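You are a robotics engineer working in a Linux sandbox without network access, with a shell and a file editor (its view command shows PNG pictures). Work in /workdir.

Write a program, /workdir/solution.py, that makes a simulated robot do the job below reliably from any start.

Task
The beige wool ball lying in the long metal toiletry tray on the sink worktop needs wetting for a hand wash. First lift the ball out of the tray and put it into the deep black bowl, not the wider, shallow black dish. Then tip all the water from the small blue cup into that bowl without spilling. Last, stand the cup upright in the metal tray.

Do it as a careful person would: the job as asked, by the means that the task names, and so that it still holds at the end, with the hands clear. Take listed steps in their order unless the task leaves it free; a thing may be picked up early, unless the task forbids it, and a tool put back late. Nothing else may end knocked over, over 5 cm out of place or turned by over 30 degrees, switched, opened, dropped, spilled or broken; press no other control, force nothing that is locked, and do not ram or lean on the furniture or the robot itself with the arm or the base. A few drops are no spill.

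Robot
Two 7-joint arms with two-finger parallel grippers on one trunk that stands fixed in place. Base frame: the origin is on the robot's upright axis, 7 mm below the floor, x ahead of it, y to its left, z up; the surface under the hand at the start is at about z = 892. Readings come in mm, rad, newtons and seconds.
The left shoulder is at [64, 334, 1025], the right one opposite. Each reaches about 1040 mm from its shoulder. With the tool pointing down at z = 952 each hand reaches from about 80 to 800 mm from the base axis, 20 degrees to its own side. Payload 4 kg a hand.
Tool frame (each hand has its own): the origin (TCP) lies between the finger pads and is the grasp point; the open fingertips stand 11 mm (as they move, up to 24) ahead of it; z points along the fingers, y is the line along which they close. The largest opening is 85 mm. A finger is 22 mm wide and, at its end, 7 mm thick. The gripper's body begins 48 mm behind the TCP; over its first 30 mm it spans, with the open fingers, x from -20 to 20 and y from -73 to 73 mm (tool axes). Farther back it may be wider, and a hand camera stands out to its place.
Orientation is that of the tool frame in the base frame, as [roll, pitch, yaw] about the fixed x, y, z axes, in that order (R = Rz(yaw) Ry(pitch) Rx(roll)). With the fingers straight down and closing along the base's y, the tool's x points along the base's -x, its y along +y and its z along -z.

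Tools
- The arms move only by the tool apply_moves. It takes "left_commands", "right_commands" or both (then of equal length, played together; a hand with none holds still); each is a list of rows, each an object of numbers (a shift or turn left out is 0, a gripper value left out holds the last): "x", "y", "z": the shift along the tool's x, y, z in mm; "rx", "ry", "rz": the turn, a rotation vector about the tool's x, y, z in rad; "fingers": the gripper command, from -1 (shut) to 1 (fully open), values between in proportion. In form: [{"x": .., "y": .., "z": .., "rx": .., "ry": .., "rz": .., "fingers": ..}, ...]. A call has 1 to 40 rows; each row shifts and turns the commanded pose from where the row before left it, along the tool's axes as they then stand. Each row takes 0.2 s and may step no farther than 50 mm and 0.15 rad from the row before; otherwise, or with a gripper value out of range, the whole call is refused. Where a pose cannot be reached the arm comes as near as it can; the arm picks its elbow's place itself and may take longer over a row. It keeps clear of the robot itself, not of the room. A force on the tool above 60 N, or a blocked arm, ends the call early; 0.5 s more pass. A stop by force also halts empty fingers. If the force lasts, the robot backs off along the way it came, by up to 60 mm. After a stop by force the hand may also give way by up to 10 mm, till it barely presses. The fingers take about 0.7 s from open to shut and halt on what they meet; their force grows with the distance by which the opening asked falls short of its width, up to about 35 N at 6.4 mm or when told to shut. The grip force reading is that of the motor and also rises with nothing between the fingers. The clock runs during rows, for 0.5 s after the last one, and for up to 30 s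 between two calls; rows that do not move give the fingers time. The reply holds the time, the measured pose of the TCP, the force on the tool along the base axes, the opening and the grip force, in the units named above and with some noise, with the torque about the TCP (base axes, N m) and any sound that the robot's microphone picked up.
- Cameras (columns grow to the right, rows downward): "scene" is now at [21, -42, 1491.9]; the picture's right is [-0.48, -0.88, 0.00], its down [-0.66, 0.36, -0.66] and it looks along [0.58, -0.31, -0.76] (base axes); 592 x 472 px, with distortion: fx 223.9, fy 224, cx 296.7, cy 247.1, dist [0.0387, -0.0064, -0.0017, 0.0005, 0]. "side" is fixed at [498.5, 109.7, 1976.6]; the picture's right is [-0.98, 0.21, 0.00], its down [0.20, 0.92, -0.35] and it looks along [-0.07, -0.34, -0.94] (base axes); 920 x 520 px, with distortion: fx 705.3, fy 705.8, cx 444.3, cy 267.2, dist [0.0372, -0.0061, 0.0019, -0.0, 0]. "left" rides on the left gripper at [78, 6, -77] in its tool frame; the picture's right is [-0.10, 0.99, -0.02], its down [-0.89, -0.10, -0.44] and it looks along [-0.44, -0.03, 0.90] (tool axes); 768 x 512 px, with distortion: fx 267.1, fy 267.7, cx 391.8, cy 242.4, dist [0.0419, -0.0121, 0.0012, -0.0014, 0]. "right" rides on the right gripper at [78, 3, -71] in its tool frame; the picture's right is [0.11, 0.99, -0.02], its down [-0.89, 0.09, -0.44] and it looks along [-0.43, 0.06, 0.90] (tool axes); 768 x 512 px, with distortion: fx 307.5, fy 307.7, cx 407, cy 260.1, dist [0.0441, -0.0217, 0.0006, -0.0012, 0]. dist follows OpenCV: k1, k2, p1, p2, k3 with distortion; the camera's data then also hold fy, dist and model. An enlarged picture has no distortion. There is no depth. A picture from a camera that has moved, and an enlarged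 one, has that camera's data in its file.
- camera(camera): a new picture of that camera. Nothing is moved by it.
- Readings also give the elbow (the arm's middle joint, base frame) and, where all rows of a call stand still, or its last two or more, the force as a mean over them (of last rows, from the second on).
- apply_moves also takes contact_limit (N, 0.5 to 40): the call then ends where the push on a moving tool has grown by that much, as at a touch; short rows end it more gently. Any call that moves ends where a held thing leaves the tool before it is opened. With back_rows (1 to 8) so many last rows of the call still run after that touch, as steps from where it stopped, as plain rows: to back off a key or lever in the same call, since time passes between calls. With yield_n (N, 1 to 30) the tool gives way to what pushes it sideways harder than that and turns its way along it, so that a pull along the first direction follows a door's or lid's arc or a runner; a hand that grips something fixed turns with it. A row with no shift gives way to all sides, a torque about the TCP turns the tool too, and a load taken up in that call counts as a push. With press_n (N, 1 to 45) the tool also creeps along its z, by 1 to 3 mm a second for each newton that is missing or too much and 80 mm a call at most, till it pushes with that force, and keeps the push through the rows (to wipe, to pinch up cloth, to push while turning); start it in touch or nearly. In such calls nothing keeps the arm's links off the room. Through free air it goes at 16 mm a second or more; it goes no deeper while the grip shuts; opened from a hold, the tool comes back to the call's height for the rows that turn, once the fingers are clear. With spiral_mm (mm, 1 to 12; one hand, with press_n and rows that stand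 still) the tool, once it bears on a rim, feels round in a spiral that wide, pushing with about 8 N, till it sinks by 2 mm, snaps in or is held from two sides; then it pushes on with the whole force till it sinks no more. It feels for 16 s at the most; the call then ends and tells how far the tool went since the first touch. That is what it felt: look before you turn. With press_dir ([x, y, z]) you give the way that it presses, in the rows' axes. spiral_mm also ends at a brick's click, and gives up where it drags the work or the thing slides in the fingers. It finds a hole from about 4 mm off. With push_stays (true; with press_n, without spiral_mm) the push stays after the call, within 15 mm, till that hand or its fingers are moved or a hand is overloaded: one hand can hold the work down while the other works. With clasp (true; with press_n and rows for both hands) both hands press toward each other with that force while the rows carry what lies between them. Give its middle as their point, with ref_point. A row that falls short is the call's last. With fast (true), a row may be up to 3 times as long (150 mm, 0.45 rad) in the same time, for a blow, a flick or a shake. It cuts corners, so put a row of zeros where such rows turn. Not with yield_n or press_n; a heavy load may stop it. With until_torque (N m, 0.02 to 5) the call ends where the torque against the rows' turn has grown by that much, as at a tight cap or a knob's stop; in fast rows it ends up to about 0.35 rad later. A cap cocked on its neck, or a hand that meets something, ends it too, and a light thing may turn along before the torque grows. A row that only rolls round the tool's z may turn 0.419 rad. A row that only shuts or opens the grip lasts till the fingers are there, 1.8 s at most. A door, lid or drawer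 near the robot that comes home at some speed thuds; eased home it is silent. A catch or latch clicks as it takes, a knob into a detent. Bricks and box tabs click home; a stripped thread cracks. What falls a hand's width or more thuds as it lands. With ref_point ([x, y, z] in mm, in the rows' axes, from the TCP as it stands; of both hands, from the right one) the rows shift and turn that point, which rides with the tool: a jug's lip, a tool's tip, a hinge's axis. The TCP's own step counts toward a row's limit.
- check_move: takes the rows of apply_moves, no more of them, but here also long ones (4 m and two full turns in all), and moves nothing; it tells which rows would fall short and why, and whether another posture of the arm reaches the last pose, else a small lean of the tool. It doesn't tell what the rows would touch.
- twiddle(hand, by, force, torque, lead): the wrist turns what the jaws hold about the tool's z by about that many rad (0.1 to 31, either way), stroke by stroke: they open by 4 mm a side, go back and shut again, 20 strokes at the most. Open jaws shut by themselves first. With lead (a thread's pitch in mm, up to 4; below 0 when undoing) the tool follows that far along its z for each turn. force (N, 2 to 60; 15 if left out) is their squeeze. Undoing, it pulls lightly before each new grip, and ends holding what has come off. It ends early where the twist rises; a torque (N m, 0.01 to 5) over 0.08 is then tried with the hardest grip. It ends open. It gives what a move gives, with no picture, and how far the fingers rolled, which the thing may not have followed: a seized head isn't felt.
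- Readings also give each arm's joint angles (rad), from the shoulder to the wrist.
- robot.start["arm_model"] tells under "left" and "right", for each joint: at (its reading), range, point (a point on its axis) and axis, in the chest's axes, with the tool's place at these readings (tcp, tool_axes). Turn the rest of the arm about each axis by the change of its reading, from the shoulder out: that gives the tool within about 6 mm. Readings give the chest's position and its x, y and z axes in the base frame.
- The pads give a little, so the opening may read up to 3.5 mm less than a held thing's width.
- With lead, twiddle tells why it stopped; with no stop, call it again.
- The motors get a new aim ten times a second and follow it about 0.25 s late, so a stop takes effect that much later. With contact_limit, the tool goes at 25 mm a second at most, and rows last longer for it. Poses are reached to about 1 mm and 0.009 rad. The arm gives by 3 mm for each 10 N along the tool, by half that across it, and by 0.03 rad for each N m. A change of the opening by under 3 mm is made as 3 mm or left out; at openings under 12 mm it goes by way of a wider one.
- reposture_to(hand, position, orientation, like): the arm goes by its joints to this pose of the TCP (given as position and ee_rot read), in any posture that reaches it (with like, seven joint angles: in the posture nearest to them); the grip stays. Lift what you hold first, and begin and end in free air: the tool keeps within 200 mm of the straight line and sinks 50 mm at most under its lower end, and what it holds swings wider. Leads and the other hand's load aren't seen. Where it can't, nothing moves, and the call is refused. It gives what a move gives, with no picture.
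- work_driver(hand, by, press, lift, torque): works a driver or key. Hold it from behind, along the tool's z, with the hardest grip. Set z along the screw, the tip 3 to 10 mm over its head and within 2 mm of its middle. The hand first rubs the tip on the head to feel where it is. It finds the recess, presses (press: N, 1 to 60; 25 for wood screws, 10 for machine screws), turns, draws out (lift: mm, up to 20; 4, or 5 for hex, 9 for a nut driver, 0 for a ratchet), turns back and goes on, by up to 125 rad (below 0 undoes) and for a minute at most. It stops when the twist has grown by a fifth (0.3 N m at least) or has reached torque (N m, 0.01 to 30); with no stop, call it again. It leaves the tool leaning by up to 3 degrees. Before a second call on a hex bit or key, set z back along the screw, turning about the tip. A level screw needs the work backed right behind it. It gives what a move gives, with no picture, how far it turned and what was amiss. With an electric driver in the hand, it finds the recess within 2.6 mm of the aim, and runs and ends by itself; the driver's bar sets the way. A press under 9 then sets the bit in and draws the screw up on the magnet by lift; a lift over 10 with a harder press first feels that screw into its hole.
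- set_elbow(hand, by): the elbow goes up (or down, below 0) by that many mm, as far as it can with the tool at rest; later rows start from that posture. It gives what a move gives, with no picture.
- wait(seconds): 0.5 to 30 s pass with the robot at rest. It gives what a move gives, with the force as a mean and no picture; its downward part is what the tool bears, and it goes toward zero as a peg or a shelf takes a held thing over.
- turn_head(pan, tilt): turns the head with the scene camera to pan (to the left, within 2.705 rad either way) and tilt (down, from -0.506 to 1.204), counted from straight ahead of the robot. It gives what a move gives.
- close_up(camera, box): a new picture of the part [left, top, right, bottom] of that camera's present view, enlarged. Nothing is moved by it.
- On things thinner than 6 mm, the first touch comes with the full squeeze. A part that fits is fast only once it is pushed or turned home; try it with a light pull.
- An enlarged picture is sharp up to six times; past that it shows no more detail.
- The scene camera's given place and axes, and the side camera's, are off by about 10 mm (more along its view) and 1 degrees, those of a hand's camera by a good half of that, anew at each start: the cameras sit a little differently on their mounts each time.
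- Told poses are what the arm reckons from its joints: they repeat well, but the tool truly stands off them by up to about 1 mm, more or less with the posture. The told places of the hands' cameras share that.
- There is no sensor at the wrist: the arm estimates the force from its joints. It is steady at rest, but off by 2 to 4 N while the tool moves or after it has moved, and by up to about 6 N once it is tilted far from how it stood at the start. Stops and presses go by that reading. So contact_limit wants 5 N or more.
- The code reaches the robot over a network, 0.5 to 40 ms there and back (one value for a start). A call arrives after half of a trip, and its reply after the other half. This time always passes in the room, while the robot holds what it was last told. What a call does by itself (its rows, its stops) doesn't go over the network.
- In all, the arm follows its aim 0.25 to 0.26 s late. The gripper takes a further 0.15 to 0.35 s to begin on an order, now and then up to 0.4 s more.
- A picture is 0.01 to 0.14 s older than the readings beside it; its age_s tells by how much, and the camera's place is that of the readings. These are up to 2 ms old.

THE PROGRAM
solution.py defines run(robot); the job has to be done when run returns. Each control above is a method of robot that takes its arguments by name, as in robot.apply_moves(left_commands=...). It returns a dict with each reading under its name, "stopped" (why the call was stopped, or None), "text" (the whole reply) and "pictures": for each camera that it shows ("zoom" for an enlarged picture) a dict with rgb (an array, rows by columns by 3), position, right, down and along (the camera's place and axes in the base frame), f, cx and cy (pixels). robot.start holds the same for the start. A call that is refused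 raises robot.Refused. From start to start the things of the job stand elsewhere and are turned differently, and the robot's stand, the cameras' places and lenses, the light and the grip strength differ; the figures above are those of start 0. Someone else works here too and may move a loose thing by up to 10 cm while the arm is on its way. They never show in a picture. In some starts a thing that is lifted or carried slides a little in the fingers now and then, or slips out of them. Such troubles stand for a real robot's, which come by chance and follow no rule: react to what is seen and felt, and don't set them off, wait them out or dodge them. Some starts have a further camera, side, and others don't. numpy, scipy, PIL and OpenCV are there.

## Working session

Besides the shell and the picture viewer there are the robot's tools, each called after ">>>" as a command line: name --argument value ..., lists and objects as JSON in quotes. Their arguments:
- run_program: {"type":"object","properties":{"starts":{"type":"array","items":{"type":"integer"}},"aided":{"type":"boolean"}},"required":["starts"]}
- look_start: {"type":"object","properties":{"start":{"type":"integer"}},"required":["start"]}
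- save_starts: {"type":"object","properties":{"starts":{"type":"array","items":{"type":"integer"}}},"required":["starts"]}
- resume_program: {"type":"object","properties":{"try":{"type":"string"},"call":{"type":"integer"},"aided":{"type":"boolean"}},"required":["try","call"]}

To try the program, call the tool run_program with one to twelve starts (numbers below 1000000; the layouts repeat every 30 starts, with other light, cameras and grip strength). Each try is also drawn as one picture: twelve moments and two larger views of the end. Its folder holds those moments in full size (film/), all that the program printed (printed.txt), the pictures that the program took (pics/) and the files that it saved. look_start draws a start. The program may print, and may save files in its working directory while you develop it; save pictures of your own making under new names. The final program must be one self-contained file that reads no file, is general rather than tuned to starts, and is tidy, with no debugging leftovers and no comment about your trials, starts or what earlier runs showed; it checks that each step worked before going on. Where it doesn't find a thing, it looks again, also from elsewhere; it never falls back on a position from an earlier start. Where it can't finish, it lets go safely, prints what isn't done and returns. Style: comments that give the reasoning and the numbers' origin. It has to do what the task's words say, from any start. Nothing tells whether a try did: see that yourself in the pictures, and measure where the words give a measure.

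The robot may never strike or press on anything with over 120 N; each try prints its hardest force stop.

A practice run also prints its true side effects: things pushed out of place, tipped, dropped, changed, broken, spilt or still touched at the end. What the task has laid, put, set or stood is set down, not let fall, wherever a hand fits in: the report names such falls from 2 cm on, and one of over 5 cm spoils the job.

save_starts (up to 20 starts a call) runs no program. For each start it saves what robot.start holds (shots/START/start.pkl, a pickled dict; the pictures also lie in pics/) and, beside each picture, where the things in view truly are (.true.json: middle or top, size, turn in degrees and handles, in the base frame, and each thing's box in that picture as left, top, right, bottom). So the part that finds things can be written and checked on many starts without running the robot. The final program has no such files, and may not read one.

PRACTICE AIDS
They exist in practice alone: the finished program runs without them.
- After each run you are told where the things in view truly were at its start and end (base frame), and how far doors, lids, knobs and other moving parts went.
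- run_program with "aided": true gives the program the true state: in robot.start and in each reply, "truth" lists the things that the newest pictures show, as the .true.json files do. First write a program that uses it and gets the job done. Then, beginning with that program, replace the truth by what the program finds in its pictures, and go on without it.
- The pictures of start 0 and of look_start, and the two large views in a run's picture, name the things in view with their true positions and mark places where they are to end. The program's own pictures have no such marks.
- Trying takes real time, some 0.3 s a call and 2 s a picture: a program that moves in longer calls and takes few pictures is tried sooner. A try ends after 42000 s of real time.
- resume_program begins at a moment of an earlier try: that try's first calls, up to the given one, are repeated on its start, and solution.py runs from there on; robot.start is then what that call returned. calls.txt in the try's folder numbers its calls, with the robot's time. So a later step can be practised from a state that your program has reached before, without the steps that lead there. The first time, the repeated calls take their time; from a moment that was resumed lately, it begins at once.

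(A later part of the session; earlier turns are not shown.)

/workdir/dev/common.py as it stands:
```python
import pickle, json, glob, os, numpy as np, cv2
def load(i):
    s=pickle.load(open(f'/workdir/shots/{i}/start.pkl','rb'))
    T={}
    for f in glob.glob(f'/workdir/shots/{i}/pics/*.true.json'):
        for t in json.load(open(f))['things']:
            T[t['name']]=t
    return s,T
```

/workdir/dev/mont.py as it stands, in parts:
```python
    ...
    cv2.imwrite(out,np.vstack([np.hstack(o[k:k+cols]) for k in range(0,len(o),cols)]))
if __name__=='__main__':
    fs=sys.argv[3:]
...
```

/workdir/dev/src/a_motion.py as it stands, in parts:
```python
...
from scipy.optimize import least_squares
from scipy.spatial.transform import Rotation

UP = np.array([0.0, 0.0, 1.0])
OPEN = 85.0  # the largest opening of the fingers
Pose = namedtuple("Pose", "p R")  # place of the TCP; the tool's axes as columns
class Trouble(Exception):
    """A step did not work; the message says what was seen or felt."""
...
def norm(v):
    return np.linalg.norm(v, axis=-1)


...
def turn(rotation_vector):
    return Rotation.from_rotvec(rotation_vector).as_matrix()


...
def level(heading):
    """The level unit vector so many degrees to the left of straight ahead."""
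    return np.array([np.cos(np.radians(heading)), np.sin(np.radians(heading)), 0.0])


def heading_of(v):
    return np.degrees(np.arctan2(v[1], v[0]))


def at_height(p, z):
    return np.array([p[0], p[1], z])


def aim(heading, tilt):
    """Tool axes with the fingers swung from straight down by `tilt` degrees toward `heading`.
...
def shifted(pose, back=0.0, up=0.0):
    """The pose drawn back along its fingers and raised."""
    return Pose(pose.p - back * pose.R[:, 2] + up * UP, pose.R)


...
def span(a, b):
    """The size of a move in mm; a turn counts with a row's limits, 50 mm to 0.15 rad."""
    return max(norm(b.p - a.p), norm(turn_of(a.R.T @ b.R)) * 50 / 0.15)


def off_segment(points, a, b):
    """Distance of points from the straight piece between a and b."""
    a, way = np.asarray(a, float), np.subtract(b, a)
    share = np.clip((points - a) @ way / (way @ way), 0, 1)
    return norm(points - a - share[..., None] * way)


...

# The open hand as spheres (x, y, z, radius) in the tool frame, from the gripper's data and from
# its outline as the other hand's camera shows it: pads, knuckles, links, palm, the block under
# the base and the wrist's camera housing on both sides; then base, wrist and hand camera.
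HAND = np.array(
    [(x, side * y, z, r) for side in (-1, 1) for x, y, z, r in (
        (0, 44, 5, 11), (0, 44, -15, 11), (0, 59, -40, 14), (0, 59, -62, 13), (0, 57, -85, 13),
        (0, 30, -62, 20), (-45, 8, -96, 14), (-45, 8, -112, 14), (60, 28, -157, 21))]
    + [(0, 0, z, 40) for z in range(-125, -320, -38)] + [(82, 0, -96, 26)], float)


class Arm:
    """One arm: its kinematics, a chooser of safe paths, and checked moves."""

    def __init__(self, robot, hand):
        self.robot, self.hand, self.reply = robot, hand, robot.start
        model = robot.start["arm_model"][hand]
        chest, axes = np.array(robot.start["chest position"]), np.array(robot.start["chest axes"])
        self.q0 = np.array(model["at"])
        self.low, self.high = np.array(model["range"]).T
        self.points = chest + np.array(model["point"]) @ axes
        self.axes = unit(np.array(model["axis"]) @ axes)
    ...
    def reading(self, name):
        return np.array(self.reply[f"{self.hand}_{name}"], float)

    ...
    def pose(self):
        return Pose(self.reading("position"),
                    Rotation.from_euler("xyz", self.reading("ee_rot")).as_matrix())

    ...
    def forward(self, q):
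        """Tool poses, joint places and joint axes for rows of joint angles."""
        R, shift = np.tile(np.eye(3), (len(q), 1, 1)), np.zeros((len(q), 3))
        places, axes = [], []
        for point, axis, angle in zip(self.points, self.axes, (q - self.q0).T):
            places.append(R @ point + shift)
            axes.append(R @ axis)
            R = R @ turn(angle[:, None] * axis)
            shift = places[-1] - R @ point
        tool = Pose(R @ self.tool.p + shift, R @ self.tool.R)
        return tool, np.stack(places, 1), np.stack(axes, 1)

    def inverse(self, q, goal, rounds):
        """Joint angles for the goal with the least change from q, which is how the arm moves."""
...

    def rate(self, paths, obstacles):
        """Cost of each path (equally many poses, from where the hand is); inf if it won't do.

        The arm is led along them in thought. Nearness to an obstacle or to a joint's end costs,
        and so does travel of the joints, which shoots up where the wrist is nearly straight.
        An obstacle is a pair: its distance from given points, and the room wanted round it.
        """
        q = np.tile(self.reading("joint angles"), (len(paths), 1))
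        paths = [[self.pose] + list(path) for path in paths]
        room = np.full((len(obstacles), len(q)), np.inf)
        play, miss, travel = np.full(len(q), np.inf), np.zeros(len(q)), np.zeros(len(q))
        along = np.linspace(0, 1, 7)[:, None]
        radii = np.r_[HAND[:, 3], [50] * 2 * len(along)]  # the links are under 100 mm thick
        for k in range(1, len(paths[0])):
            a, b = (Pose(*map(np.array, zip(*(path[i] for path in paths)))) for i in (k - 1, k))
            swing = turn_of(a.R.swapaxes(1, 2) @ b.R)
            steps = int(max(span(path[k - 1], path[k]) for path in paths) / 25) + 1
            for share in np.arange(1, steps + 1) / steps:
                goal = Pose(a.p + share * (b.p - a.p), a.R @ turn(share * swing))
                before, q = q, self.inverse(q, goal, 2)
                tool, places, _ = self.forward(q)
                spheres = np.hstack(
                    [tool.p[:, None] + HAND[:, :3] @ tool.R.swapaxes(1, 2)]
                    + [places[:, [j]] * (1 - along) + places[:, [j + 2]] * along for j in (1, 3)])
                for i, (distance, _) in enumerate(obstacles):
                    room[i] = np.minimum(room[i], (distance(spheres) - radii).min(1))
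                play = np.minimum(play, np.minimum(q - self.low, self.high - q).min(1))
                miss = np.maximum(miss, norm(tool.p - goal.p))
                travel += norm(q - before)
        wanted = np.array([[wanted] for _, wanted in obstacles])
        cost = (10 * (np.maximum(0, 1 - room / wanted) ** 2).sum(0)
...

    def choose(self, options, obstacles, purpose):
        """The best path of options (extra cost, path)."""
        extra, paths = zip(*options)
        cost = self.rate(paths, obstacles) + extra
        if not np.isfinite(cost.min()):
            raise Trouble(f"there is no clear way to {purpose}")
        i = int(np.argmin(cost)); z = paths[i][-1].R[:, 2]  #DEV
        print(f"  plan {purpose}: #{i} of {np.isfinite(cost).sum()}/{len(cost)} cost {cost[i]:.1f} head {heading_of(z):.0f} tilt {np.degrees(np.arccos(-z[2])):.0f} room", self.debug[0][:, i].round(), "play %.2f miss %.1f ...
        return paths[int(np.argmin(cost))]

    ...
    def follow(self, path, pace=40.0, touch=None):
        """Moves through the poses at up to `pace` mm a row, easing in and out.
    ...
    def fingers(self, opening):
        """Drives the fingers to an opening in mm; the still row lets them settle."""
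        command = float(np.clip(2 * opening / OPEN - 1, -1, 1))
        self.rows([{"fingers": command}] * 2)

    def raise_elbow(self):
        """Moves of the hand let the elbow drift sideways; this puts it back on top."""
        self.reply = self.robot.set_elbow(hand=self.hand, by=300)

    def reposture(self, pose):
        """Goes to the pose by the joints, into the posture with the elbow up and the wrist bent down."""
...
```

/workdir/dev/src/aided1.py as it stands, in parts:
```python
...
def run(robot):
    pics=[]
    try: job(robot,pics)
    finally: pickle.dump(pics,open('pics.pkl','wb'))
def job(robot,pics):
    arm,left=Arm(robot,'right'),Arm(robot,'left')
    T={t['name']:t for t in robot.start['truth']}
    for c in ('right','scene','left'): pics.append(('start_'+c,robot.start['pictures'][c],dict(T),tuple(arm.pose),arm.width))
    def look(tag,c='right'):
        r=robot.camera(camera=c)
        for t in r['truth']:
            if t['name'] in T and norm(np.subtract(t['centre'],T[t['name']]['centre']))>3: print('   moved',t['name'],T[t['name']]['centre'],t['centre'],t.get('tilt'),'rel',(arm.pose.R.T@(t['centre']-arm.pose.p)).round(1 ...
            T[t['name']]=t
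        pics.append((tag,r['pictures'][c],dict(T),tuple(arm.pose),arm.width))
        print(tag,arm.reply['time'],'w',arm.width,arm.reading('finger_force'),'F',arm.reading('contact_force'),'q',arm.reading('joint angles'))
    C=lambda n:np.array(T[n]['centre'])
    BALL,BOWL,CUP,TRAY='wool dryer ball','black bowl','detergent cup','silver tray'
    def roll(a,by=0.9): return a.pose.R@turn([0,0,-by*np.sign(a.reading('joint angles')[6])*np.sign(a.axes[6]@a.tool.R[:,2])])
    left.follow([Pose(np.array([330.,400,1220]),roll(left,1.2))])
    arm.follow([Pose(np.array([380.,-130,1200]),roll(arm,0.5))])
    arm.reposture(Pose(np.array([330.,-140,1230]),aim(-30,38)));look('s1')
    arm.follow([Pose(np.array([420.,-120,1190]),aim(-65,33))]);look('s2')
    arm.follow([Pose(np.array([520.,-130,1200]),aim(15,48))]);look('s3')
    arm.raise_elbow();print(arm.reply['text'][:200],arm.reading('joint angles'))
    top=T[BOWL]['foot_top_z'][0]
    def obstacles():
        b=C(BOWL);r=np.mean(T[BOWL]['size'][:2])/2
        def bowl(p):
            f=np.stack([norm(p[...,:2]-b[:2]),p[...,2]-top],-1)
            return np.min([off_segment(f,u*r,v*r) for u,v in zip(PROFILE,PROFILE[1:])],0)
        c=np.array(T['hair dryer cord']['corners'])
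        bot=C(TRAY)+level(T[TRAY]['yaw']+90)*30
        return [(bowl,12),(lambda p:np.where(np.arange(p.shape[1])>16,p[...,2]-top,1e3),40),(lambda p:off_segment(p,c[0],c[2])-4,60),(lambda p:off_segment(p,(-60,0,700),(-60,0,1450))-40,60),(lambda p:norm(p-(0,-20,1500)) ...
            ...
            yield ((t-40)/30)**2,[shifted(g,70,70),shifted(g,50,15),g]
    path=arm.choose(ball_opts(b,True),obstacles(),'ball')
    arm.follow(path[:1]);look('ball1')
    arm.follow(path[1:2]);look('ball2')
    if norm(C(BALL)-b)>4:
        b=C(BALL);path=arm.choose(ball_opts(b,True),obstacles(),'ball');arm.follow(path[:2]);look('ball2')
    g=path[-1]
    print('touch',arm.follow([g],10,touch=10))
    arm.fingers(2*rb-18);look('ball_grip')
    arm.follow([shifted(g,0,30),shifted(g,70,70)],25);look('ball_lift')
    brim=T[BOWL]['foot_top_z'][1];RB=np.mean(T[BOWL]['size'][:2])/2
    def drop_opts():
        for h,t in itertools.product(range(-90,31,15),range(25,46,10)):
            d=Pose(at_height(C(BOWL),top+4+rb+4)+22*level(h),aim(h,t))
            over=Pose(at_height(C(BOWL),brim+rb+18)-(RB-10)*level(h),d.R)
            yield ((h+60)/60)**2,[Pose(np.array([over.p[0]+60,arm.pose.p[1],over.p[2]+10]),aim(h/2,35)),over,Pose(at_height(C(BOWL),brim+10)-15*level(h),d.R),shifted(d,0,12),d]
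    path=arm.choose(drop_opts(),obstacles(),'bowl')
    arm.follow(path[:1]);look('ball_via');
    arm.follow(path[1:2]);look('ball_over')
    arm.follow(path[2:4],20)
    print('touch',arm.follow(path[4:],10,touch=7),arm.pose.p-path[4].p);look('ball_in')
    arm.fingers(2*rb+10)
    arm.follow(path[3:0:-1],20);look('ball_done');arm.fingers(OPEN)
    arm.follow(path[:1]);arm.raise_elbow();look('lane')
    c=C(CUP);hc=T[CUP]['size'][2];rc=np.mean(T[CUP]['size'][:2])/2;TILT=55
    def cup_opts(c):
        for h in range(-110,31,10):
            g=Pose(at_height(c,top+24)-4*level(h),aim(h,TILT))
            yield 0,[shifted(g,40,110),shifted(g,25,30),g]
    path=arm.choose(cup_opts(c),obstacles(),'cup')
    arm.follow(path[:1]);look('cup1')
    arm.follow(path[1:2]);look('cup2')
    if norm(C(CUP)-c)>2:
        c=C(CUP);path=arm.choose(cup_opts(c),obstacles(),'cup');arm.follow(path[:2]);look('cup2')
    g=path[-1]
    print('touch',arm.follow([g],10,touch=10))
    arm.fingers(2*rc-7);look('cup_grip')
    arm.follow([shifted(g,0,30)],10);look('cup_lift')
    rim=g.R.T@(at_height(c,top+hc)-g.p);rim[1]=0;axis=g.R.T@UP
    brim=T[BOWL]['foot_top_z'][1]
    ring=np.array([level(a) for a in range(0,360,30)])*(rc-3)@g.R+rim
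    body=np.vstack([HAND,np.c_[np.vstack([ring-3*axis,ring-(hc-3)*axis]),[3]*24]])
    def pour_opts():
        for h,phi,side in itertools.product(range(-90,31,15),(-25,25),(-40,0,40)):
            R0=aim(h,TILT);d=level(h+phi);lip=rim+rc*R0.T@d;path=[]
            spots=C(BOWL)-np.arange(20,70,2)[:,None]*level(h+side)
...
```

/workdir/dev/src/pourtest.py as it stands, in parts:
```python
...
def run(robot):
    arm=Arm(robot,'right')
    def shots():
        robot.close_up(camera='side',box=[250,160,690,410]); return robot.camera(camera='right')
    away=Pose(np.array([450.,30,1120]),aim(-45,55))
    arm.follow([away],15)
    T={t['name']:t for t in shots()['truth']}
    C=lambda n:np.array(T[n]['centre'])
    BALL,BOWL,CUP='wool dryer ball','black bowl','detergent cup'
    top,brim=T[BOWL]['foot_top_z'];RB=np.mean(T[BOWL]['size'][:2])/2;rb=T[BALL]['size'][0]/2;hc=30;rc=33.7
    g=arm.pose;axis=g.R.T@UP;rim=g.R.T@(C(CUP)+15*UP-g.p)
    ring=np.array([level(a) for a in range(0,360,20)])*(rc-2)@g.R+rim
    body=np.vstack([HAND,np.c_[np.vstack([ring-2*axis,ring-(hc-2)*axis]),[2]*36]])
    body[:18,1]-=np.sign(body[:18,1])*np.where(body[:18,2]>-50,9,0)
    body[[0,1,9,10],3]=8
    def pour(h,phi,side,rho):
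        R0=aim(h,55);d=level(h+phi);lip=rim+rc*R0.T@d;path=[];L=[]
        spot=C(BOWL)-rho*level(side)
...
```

```bash
cd /workdir/dev; python3 - <<'E'
import re
s=open('src/a_motion.py').read()
old=s[s.index("# The open hand as spheres"):s.index("class Arm:")]
new='''# The open hand as spheres (x, y, z, radius) in the tool frame, from the gripper's data and from
# its outline as the other hand's camera shows it. On both sides: the fingertip's corners, pad,
# knuckle, links, palm, the block under the base and the housing on the wrist. On the axis: base
# and wrist. Last, the hand's camera.
HAND = np.array(
    [(x, side * y, z, r) for side in (-1, 1) for x, y, z, r in (
        (-6, 46, 9, 7), (6, 46, 9, 7), (0, 46, -12, 12), (0, 59, -40, 14), (0, 59, -62, 13),
        (0, 57, -85, 13), (0, 30, -62, 20), (-45, 8, -96, 14), (-45, 8, -112, 14),
        (60, 28, -157, 21))]
    + [(0, 0, z, 40) for z in range(-125, -320, -38)] + [(82, 0, -96, 26)], float)


def hand_spheres(opening):
    """The hand's spheres with the fingers (all that is ahead of the palm) at this opening."""
    spheres = HAND.copy()
    spheres[:, 1] -= np.sign(HAND[:, 1]) * (HAND[:, 2] > -48) * (OPEN - opening) / 2
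    return spheres


'''
s=s.replace(old,new)
s=s.replace("def rate(self, paths, obstacles):","def rate(self, paths, obstacles, opening):")
s=s.replace("radii = np.r_[HAND[:, 3],","hand = hand_spheres(opening)\n        radii = np.r_[hand[:, 3],")
s=s.replace("tool.p[:, None] + HAND[:, :3]","tool.p[:, None] + hand[:, :3]")
s=s.replace("def choose(self, options, obstacles, purpose):","def choose(self, options, obstacles, purpose, opening=OPEN):")
s=s.replace("self.rate(paths, obstacles) + extra","self.rate(paths, obstacles, opening) + extra")
open('src/a_motion.py','w').write(s)
E
cat > src/aided2.py <<'E'
import pickle
np.set_printoptions(precision=2,suppress=True,linewidth=200)
Round=namedtuple('Round','centre radius')
PROFILE=np.array([(0,0.05),(0.5,0.05),(0.72,0.2),(0.87,0.5),(0.97,0.92),(1.03,0.92)])
def run(robot):
    j=Job(robot)
    try: j.work()
    except Trouble as e: print('TROUBLE',e)
    finally:
        if not hasattr(robot,'fake'):
            pickle.dump(j.pics,open('pics.pkl','wb'));open('log.txt','w').write('\n'.join(j.log))
BALL,BOWL,CUP,TRAY='wool dryer ball','black bowl','detergent cup','silver tray'
class Job:
    def __init__(self,robot):
        self.robot=robot;self.arm=Arm(robot,'right');self.pics=[];self.log=[]
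        self.T={t['name']:t for t in robot.start['truth']}
        for c in ('right','scene','left'): self.keep('start_'+c,robot.start['pictures'][c])
    def keep(self,tag,p):
        if p is not None:
            p=dict(p);p['rgb']=cv2.imencode('.png',p['rgb'])[1]
            self.pics.append((tag,p,dict(self.T),tuple(self.arm.pose),self.arm.width))
    def look(self,tag,c='right'):
        r=self.robot.camera(camera=c);T=self.T;arm=self.arm
        for t in r['truth']:
            n=t['name']
            if n in T and norm(np.subtract(t['centre'],T[n]['centre']))>3:
                rel=(arm.pose.R.T@(t['centre']-arm.pose.p)).round(1)
                self.log.append(f"   moved {n} {T[n]['centre']} {t['centre']} tilt {t.get('tilt')} rel {rel}")
                if norm(rel)>25 and n!='hair dryer cord': print(tag,self.log[-1])
            T[n]=t
        self.keep(tag,r['pictures'][c])
        self.log.append(f"{tag} {arm.reply['time']} w {arm.width} {arm.reading('finger_force')} F {arm.reading('contact_force')} q {arm.reading('joint angles')}")
        if all(n in T for n in (BALL,BOWL,CUP,TRAY)):
            C=lambda n:np.array(T[n]['centre'])
            if not hasattr(self,'top'): self.top=T[BOWL]['foot_top_z'][0];self.rb=T[BALL]['size'][0]/2;self.rc=np.mean(T[CUP]['size'][:2])/2
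            self.ball=Round(C(BALL),self.rb)
            self.bowl=Round(at_height(C(BOWL),T[BOWL]['foot_top_z'][1]),np.mean(T[BOWL]['size'][:2])/2)
            self.cup=Round(C(CUP)+UP*self.rc*0.445,self.rc)
            self.tray=C(TRAY),level(T[TRAY]['yaw']-90),T[TRAY]['size'][1]
    def obstacles(self):
        b,r=self.bowl;top=self.top
        def bowl(p):
            f=np.stack([norm(p[...,:2]-b[:2]),p[...,2]-top],-1)
            return np.min([off_segment(f,u*r,v*r) for u,v in zip(PROFILE,PROFILE[1:])],0)
        c=np.array(self.T['hair dryer cord']['corners']);k=np.argmin(np.abs(c[:,2]-top))
        tc,ta,tl=self.tray;tf=np.cross(UP,ta)
        def corner(p): return norm(np.maximum(0,np.stack([(p-tc)@ta+10,(p-tc)@tf-190],-1)))
        return [(bowl,12),(lambda p:np.where(np.arange(p.shape[1])>20,p[...,2]-top,1e3),40),(lambda p:off_segment(p,c[0],c[k])+36,100),(lambda p:off_segment(p,(-60,0,700),(-60,0,1450))-40,60),(lambda p:norm(p-(0,-20,1500))-70,40),(corner,25)]
    def approach(self,name,opts,stages,pace,opening=OPEN):
        arm=self.arm
        for k in range(4):
            c=getattr(self,name)[0]
            path=arm.choose(opts(),self.obstacles(),opts.__name__,opening)
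            for i,(a,b) in enumerate(zip([0]+stages,stages)):
                arm.follow(path[a:b],pace);self.look(f'{opts.__name__}{i+1}')
                if norm(getattr(self,name)[0]-c)>3: break
            else: return path
    def work(self):
        robot,arm,look=self.robot,self.arm,self.look
        left=Arm(robot,'left')
        def roll(a,by=0.9): return a.pose.R@turn([0,0,-by*np.sign(a.reading('joint angles')[6])*np.sign(a.axes[6]@a.tool.R[:,2])])
        left.follow([Pose(np.array([330.,400,1220]),roll(left,1.2))])
        arm.follow([Pose(np.array([380.,-130,1200]),roll(arm,0.5))]);look('s0')
        arm.reposture(Pose(np.array([330.,-140,1230]),aim(-30,38)));look('s1')
        arm.follow([Pose(np.array([420.,-120,1210]),aim(-65,33))]);look('s2')
        arm.follow([Pose(np.array([520.,-100,1200]),aim(0,50))]);look('s3');look('s3scene','scene')
        arm.raise_elbow()
        top=self.top;rb=self.rb;rc=self.rc
        def ball():
            for h,t in itertools.product(range(-40,21,10),range(30,66,5)):
                g=Pose(self.ball.centre+2*UP,aim(h,t))
                yield ((t-40)/30)**2,[shifted(g,70,70),shifted(g,50,15),g]
        def drop():
            (b,RB)=self.bowl
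            for h,t,side in itertools.product(range(-120,16,15),(15,25),(0,60,-60,180)):
                d=Pose(at_height(b,top+4+rb+6)+0.33*RB*level(h+side)-5*aim(h,t)[:,2]*[1,1,0],aim(h,t))
                over=Pose(b+(rb+20)*UP-(RB-5)*level(h),aim(h,35))
                yield (abs(side)==60)*0.5,[Pose(np.array([over.p[0]+60,max(arm.pose.p[1],over.p[1]),over.p[2]+10]),aim(h/2-10,38)),over,Pose(at_height(d.p+b,0)/2+UP*(b[2]+rb-10)-10*level(h),aim(h,30)),shifted(d,0,12),d]
        for attempt in range(3):
            path=self.approach('ball',ball,[1,2],40);g=path[-1]
            if arm.follow([g],10,touch=10): print('touch at ball',arm.reply['stopped'])
            look('ball_at')
            arm.fingers(2*rb-18);look('ball_grip')
            try:
                arm.follow([shifted(g,0,30),shifted(g,70,70)],25);look('ball_lift')
                if norm(self.ball.centre-arm.pose.p)>30: raise Trouble('not held')
                path=self.approach('bowl',drop,[1,2],40,2*rb+8)
                arm.follow(path[2:4],20)
            except Trouble as e:
                print('T',e,arm.reply['text'][-300:]);look('lost');look('lostscene','scene');arm.fingers(OPEN);arm.follow([shifted(arm.pose,40,40)]);look('lost2');look('lostscene','scene');continue
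            if arm.follow(path[4:],10,touch=7): print('touch in bowl',arm.pose.p-path[4].p,arm.reply['stopped'])
            look('ball_in')
            arm.fingers(2*rb+8)
            arm.follow(path[3:0:-1],20);look('ball_done');arm.fingers(OPEN)
            if norm((self.ball.centre-self.bowl.centre)[:2])<60: break
        print('ball off',(self.ball.centre-self.bowl.centre).round())
        arm.raise_elbow()
        def cup():
            for h in range(-110,31,10):
                g=Pose(at_height(self.cup.centre,top+24)-4*level(h),aim(h,55))
                yield 0,[shifted(g,40,110),shifted(g,25,30),g]
        for attempt in range(3):
            path=self.approach('cup',cup,[1,2],40);g=path[-1]
            if arm.follow([g],10,touch=10): print('touch at cup',arm.reply['stopped'])
            look('cup_at')
            arm.fingers(2*rc-9);look('cup_grip')
            if arm.width>2*rc-6: break
            arm.fingers(OPEN);arm.follow(path[1:2])
        arm.follow([shifted(g,0,15)],10);look('cup_lift')
        g=arm.pose;hc=0.89*rc;rim=g.R.T@(self.cup.centre-g.p);rim[1]=0;axis=g.R.T@UP
        ring=np.array([level(a) for a in range(0,360,20)])*(rc-1)@g.R+rim
        body=np.vstack([hand_spheres(2*rc),np.c_[np.vstack([ring-2*axis,ring-(hc-2)*axis]),[2]*36]]);mid=rim-hc/2*axis
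        info={}
        def pour():
            b,RB=self.bowl
            spots=np.array([at_height(b,0)+s*RB*level(a) for s in (0.2,0.3,0.4) for a in range(0,360,30)])
            for h in range(-105,16,15):
                R0=aim(h,55);d=level(h+25);lip=rim+rc*R0.T@d
                Rs=turn(np.cross(UP,d)*np.radians(np.arange(0,121,5))[:,None])@R0
                Rs=turn(UP*np.radians(h-heading_of(Rs[:,:,2].T))[:,None])@Rs
                P=((body[:,:3]-mid)@Rs.swapaxes(1,2))+spots[:,None,None];r=body[:,3]+6
                rr=norm((P-b)[...,:2]);rr=np.clip(RB,rr-r,rr+r)
                need=top+np.interp(rr/RB,*np.vstack([PROFILE,(1.6,0.1)]).T)*RB+r
                e=(r+rb)**2-norm((P-self.ball.centre)[...,:2])**2
                need=np.maximum(need,np.where(e>0,self.ball.centre[2]+np.sqrt(np.abs(e)),0))
                M=spots[:,None]+(need-P[...,2]).max(-1)[...,None]*UP
                L=M+Rs@(lip-mid)
                fall=L[:,4:12,2].mean(1)-b[2]
                wall=(RB-norm((L[:,3:]-b)[...,:2])).min(1);free=(norm((L[:,3:13]-self.ball.centre)[...,:2])-rb).min(1)
                cost=fall/10+(np.maximum(0,35-wall)/10)**2+(np.maximum(0,15-free)/10)**2
                i=cost.argmin()
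                path=[Pose(m-R@mid,R) for m,R in zip(M[i],Rs)]
                z=b[2]+hc+15
                near=Pose(at_height(b,z+25)-(RB+rc-10)*level(h),R0)
                info[h]=(fall[i].round(),wall[i].round(),free[i].round())
                yield cost[i],[Pose(at_height(arm.pose.p,z),arm.pose.R),near,Pose(at_height(path[0].p,max(z,path[0].p[2]+5)),R0)]+path
        path=self.approach('bowl',pour,[2,3],15,2*rc)
        print('fall wall free',info[round(heading_of(path[1].R[:,2]))])
        arm.follow(path[3:4],10)
        arm.follow(path[4:14],12);look('pour_a')
        arm.follow(path[14:],25);arm.rows([{}]*5);look('pour_b')
        arm.follow([shifted(p,0,15) for p in path[:2:-1]]+path[2:0:-1],40);look('poured')
        arm.raise_elbow()
        def tray():
            tc,ta,tl=self.tray
            spot=at_height(tc+ta*tl*0.25,top+3.5+hc)
            for h in range(-40,21,5):
                R=aim(h,55);d=Pose(spot-R@rim,R)
                yield 0,[Pose(np.array([arm.pose.p[0]+60,max(spot[1],arm.pose.p[1]),arm.pose.p[2]+10]),aim(h,45)),shifted(d,80,70),shifted(d,0,35),d]
        path=self.approach('tray',tray,[2,3],30)
        print('touch',arm.follow([shifted(path[3],0,-4)],4,touch=6),arm.pose.p-path[3].p);look('tray3')
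        arm.fingers(OPEN)
        arm.follow([shifted(path[3],25,30),path[1]],20);look('end')
        print('t',arm.reply['time'])
E
cat > fake.py <<'E'
import sys,copy,time
from common import *
def make(src):
    g={};exec(compile(src,'sol','exec'),g);return g
class Fake:
    fake=True
    class Refused(Exception):pass
    def __init__(s,g,i,shift=None):
        s.g=g;st,s.T=load(i);s.start=st;st['truth']=copy.deepcopy(list(s.T.values()));st['pictures']={c:None for c in ('right','left','scene','side')}
        for n,d in (shift or {}).items(): s.T[n]['centre']=list(np.add(s.T[n]['centre'],d))
        s.A={h:g['Arm'](s,h) for h in ('left','right')};s.q={h:np.array([st[h+'_joint angles']]) for h in s.A};s.P={h:s.A[h].pose for h in s.A};s.w=85.;s.t=0;s.held=None
    def reply(s):
        r={'stopped':None,'time':round(s.t,1),'text':''}
        for h,a in s.A.items():
            t=a.forward(s.q[h])[0];r[h+'_position']=t.p[0];r[h+'_ee_rot']=s.g['Rotation'].from_matrix(t.R[0]).as_euler('xyz');r[h+'_joint angles']=s.q[h][0];r[h+'_width']=s.w;r[h+'_finger_force']=0;r[h+'_contact_force']=[0,0,0]
            s.P[h]=s.g['Pose'](t.p[0],t.R[0])
        if s.held: s.T[s.held[0]]['centre']=list(s.P['right'].p+s.P['right'].R@s.held[1])
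        return r
    def apply_moves(s,left_commands=None,right_commands=None,**k):
        h,rows=('left',left_commands) if left_commands else ('right',right_commands)
        P=s.P[h]
        for r in rows:
            P=s.g['Pose'](P.p+P.R@[r.get(a,0) for a in 'xyz'],P.R@s.g['turn']([r.get('r'+a,0) for a in 'xyz']))
            s.q[h]=s.A[h].inverse(s.q[h],P,3);s.t+=.2
            if 'fingers' in r:
                s.w=(r['fingers']+1)*42.5;s.held=None
                for n in ('wool dryer ball','detergent cup'):
                    rel=P.R.T@(s.T[n]['centre']-P.p)
                    if np.linalg.norm(rel)<20 and s.w<s.T[n]['size'][1]:
                        s.held=(n,rel)
                        if 'cup' in n:s.w=s.T[n]['size'][1]
        s.t+=.5
        return s.reply()
    def reposture_to(s,hand,position,orientation,like): s.q[hand]=np.array([like]);return s.reply()
    def set_elbow(s,hand,by):
        a=s.A[hand];q=s.q[hand]
        for k in range(8):
            c=a.inverse(q+np.array([[0,0,d,0,0,0,0] for d in (0,-.15,.15)]),s.P[hand],5);i=a.forward(c)[1][:,3,2].argmax();q=c[[i]]
            if i==0:break
        s.q[hand]=q;return s.reply()
    def camera(s,camera): return {'truth':copy.deepcopy(list(s.T.values())),'pictures':{camera:None}}
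if __name__=='__main__':
    g=make(open('src/a_motion.py').read()+open('src/aided2.py').read())
    for i in map(int,sys.argv[1:]):
        print('== start',i);t=time.time();g['run'](Fake(g,i));print('cpu %.1f'%(time.time()-t))
E
python3 fake.py 0 1 2 3 6 10 12 13 15 19 2>&1 | cut -c1-170
```

```text
== start 0
  plan ball: #11 of 48/56 cost 0.4 head -30 tilt 45 room [167.  83. 202. 168. 100.  47.] play 0.82 miss 0.0 travel 1.9
  plan drop: #20 of 30/80 cost 0.7 head -90 tilt 25 room [ 11.  83. 105.  81.  49.  78.] play 0.48 miss 0.0 travel 2.5
ball off [ -0. -27. -40.]
  plan cup: #4 of 4/15 cost 0.6 head -70 tilt 55 room [ 16.  77.  86.  91.  50. 203.] play 0.26 miss 0.0 travel 1.6
  plan pour: #5 of 5/9 cost 1.0 head -30 tilt 69 room [ 14.  76. 102.  77.  58. 149.] play 0.19 miss 0.0 travel 6.3
fall wall free (np.float64(-8.0), np.float64(36.0), np.float64(30.0))
  plan tray: #0 of 9/13 cost 0.4 head -40 tilt 55 room [ 55.  81. 177.  85. 117.  32.] play 0.32 miss 0.0 travel 2.2
touch False [-0.  0. -4.]
t 90.8
cpu 1.4
== start 1
TROUBLE the arm fell short of its aim
cpu 0.0
== start 2
  plan ball: #19 of 26/56 cost 2.2 head -20 tilt 45 room [ 92.  24. 173. 175. 107.  28.] play 0.43 miss 0.1 travel 2.9
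  plan drop: #36 of 28/80 cost 2.1 head -60 tilt 25 room [ 12.  24. 154. 147. 109.  52.] play 0.55 miss 0.0 travel 2.2
ball off [ 14. -25. -44.]
  plan cup: #5 of 9/15 cost 1.9 head -60 tilt 55 room [ 38.  24. 201. 112.  68. 188.] play 0.29 miss 0.0 travel 1.2
  plan pour: #6 of 6/9 cost 2.4 head -15 tilt 69 room [ 11.  24. 139. 119.  73.  75.] play 0.40 miss 0.0 travel 7.7
fall wall free (np.float64(-13.0), np.float64(28.0), np.float64(34.0))
  plan tray: #4 of 8/13 cost 2.2 head -20 tilt 55 room [ 50.  24. 140. 148.  85.  29.] play 0.47 miss 0.0 travel 3.0
touch False [-0.  0. -4.]
t 90.2
cpu 1.3
== start 3
  plan ball: #19 of 32/56 cost 1.9 head -20 tilt 45 room [190.  26. 205. 177. 109.  30.] play 0.54 miss 0.0 travel 2.7
  plan drop: #36 of 34/80 cost 7.0 head -60 tilt 25 room [ 12.  26.  28. 127.  72.  57.] play 0.66 miss 0.0 travel 2.9
ball off [ 14. -25. -44.]
  plan cup: #6 of 13/15 cost 2.2 head -50 tilt 55 room [ 38.  26.  74. 156.  95. 150.] play 0.73 miss 0.0 travel 1.1
  plan pour: #1 of 8/9 cost 6.5 head -90 tilt 69 room [ 10.  26.  65. 165. 105.  34.] play 0.33 miss 0.0 travel 4.8
fall wall free (np.float64(8.0), np.float64(25.0), np.float64(5.0))
  plan tray: #3 of 11/13 cost 2.1 head -25 tilt 55 room [ 62.  26. 136. 252. 190.  34.] play 0.21 miss 0.0 travel 2.5
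touch False [-0. -0. -4.]
t 91.6
cpu 1.4
== start 6
  plan ball: #36 of 20/56 cost 10.3 head 0 tilt 50 room [137.   1. 160. 181. 113.  39.] play 0.44 miss 0.0 travel 3.0
  plan drop: #28 of 30/80 cost 14.9 head -75 tilt 25 room [ 13.   1.  30. 175. 135.  53.] play 0.50 miss 0.0 travel 2.5
ball off [  8. -28. -45.]
  plan cup: #6 of 9/15 cost 10.3 head -50 tilt 55 room [ 39.   1.  80. 129.  75. 152.] play 0.35 miss 0.0 travel 1.6
  plan pour: #3 of 7/9 cost 14.8 head -60 tilt 69 room [  8.   1.  45. 139.  83.  85.] play 0.45 miss 0.0 travel 5.0
fall wall free (np.float64(2.0), np.float64(35.0), np.float64(18.0))
  plan tray: #5 of 7/13 cost 10.3 head -15 tilt 55 room [ 62.   1.  83. 232. 159.  33.] play 0.35 miss 0.0 travel 2.5
touch False [ 0.  0. -4.]
t 91.0
cpu 1.4
== start 10
TROUBLE the arm fell short of its aim
cpu 0.0
== start 12
  plan ball: #19 of 46/56 cost 1.1 head -20 tilt 45 room [190.  30. 182. 178. 110.  48.] play 0.84 miss 0.0 travel 2.2
  plan drop: #28 of 39/80 cost 6.6 head -75 tilt 25 room [ 13.  30.  27. 106.  54.  70.] play 0.62 miss 0.0 travel 2.7
ball off [  8. -28. -45.]
  plan cup: #6 of 9/15 cost 1.1 head -50 tilt 55 room [ 39.  30.  89.  60.  56. 177.] play 0.30 miss 0.0 travel 1.7
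  plan pour: #4 of 6/9 cost 6.3 head -45 tilt 69 room [ 12.  30.  34.  79.  77. 102.] play 0.22 miss 0.0 travel 7.0
fall wall free (np.float64(-5.0), np.float64(30.0), np.float64(29.0))
  plan tray: #1 of 10/13 cost 1.9 head -35 tilt 55 room [ 61.  30.  71. 194. 149.  37.] play 0.34 miss 0.0 travel 2.2
touch False [ 0. -0. -4.]
t 90.4
cpu 1.4
== start 13
  plan ball: #19 of 48/56 cost 0.4 head -20 tilt 45 room [130.  88. 200. 158.  93.  27.] play 0.83 miss 0.0 travel 1.8
  plan drop: #28 of 24/80 cost 0.6 head -75 tilt 25 room [ 11.  88. 102.  78.  56.  56.] play 0.59 miss 0.0 travel 2.1
ball off [  7. -26. -41.]
  plan cup: #2 of 8/15 cost 0.3 head -90 tilt 55 room [ 23.  77.  94. 104.  62. 155.] play 0.29 miss 0.0 travel 1.2
  plan pour: #5 of 6/9 cost 0.9 head -30 tilt 69 room [ 12.  77.  95. 103.  62.  79.] play 0.36 miss 0.0 travel 6.3
fall wall free (np.float64(-10.0), np.float64(27.0), np.float64(33.0))
  plan tray: #3 of 10/13 cost 0.4 head -25 tilt 55 room [ 55.  81. 152. 113. 107.  30.] play 0.43 miss 0.0 travel 2.0
touch False [-0. -0. -4.]
t 90.8
cpu 1.4
== start 15
TROUBLE the arm fell short of its aim
cpu 0.0
== start 19
TROUBLE the arm fell short of its aim
cpu 0.0
```

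```bash
cd /workdir/dev; python3 - <<'E'
from fake import *
g=make(open('src/a_motion.py').read()+open('src/aided2.py').read())
globals().update({k:v for k,v in g.items() if not k.startswith('__')})
for i in range(20):
    r=Fake(g,i);l=Arm(r,'left');a=Arm(r,'right')
    def roll(a,by=0.9): return a.pose.R@turn([0,0,-by*np.sign(a.reading('joint angles')[6])*np.sign(a.axes[6]@a.tool.R[:,2])])
    out=[i,l.pose.p.round(),a.pose.p.round(),a.reading('joint angles')]
    for A,P in ((l,Pose(np.array([330.,400,1220]),roll(l,1.2))),(a,Pose(np.array([380.,-130,1200]),roll(a,0.5)))):
        try: A.follow([P]);out.append('ok')
        except Trouble: out+=['short',round(span(A.pose,P)),A.reading('joint angles')]
    print(*out)
print(a.low,a.high)
E
```

```text
0 [ 376.   14. 1224.] [ 315. -335. 1224.] [ 1.68 -0.46  0.93  1.41  0.4   1.99  2.51] ok ok
1 [ 460.   -1. 1203.] [ 359. -408. 1203.] [ 0.01 -0.    0.27  1.36  0.    1.78 -2.88] ok short 47 [ 0.56  0.17  0.01  1.18 -0.    1.79 -3.05]
2 [ 373.  335. 1130.] [ 373. -336. 1129.] [-1.23  0.44 -1.77  1.57  0.43  1.66  2.62] ok ok
3 [ 373.  336. 1129.] [ 374. -336. 1129.] [-1.87 -0.29 -1.42  1.57 -0.29  1.61 -2.69] ok ok
4 [ 376.  -20. 1216.] [ 301. -347. 1215.] [-1.58 -0.34 -0.91  1.43 -0.28  1.92 -2.54] ok ok
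5 [ 374.  335. 1129.] [ 300. -348. 1236.] [-1.55 -0.3  -0.92  1.35 -0.26  1.97 -2.59] ok ok
6 [ 374.  335. 1130.] [ 374. -336. 1129.] [-1.91 -0.38 -1.34  1.57 -0.37  1.66 -2.59] ok ok
7 [ 459.   21. 1190.] [ 300. -227. 1219.] [ 1.56 -0.22  0.86  1.42  0.17  1.86  2.48] ok ok
8 [ 374.  335. 1130.] [ 374. -336. 1129.] [-1.91 -0.38 -1.34  1.57 -0.36  1.66 -2.58] ok ok
9 [ 374.  335. 1130.] [ 499. -335. 1129.] [ 0.41  0.33  0.64  1.25 -0.19  1.63 -2.95] ok short 19 [ 0.91  0.17  0.47  1.19 -0.08  1.8  -3.05]
10 [ 398.  419. 1183.] [ 355. -411. 1210.] [-0.02 -0.    0.26  1.34  0.    1.81 -2.87] ok short 46 [ 0.55  0.17  0.    1.18 -0.    1.8  -3.05]
11 [ 376.  -10. 1210.] [ 337. -314. 1210.] [ 1.42 -0.24  1.03  1.42  0.21  1.84  2.79] ok ok
12 [ 374.  335. 1129.] [ 499. -336. 1129.] [ 0.67  0.42  1.12  1.26 -0.38  1.68 -2.77] ok ok
13 [ 372.   56. 1220.] [ 330. -320. 1220.] [ 1.72 -0.41  1.02  1.4   0.37  1.94  2.54] ok ok
14 [ 459.    6. 1211.] [ 341. -307. 1213.] [ 1.66 -0.32  1.1   1.4   0.29  1.87  2.65] ok ok
15 [ 459.  -24. 1189.] [ 355. -412. 1188.] [-0.28 -0.01 -0.01  1.41  0.    1.74 -2.87] ok short 60 [ 0.39  0.18 -0.21  1.17  0.04  1.8  -3.05]
16 [ 374.  335. 1130.] [ 374. -335. 1130.] [-1.91 -0.37 -1.34  1.57 -0.36  1.65 -2.59] ok ok
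17 [ 375.  -26. 1224.] [ 338. -425. 1225.] [-0.07 -0.03  0.26  1.31  0.01  1.85 -2.82] ok short 50 [ 0.53  0.17 -0.04  1.18  0.01  1.79 -3.05]
18 [ 374.  335. 1129.] [ 374. -335. 1130.] [-1.91 -0.37 -1.34  1.57 -0.36  1.66 -2.59] ok ok
19 [ 374.   36. 1250.] [ 345. -420. 1226.] [-0.01 -0.01  0.29  1.29  0.    1.86 -2.84] ok short 47 [ 0.56  0.17  0.01  1.18 -0.    1.8  -3.05]
[-3.05 -2.2  -3.05  0.03 -3.05 -2.04 -3.05] [3.05 2.2  3.05 2.53 3.05 2.04 3.05]
```

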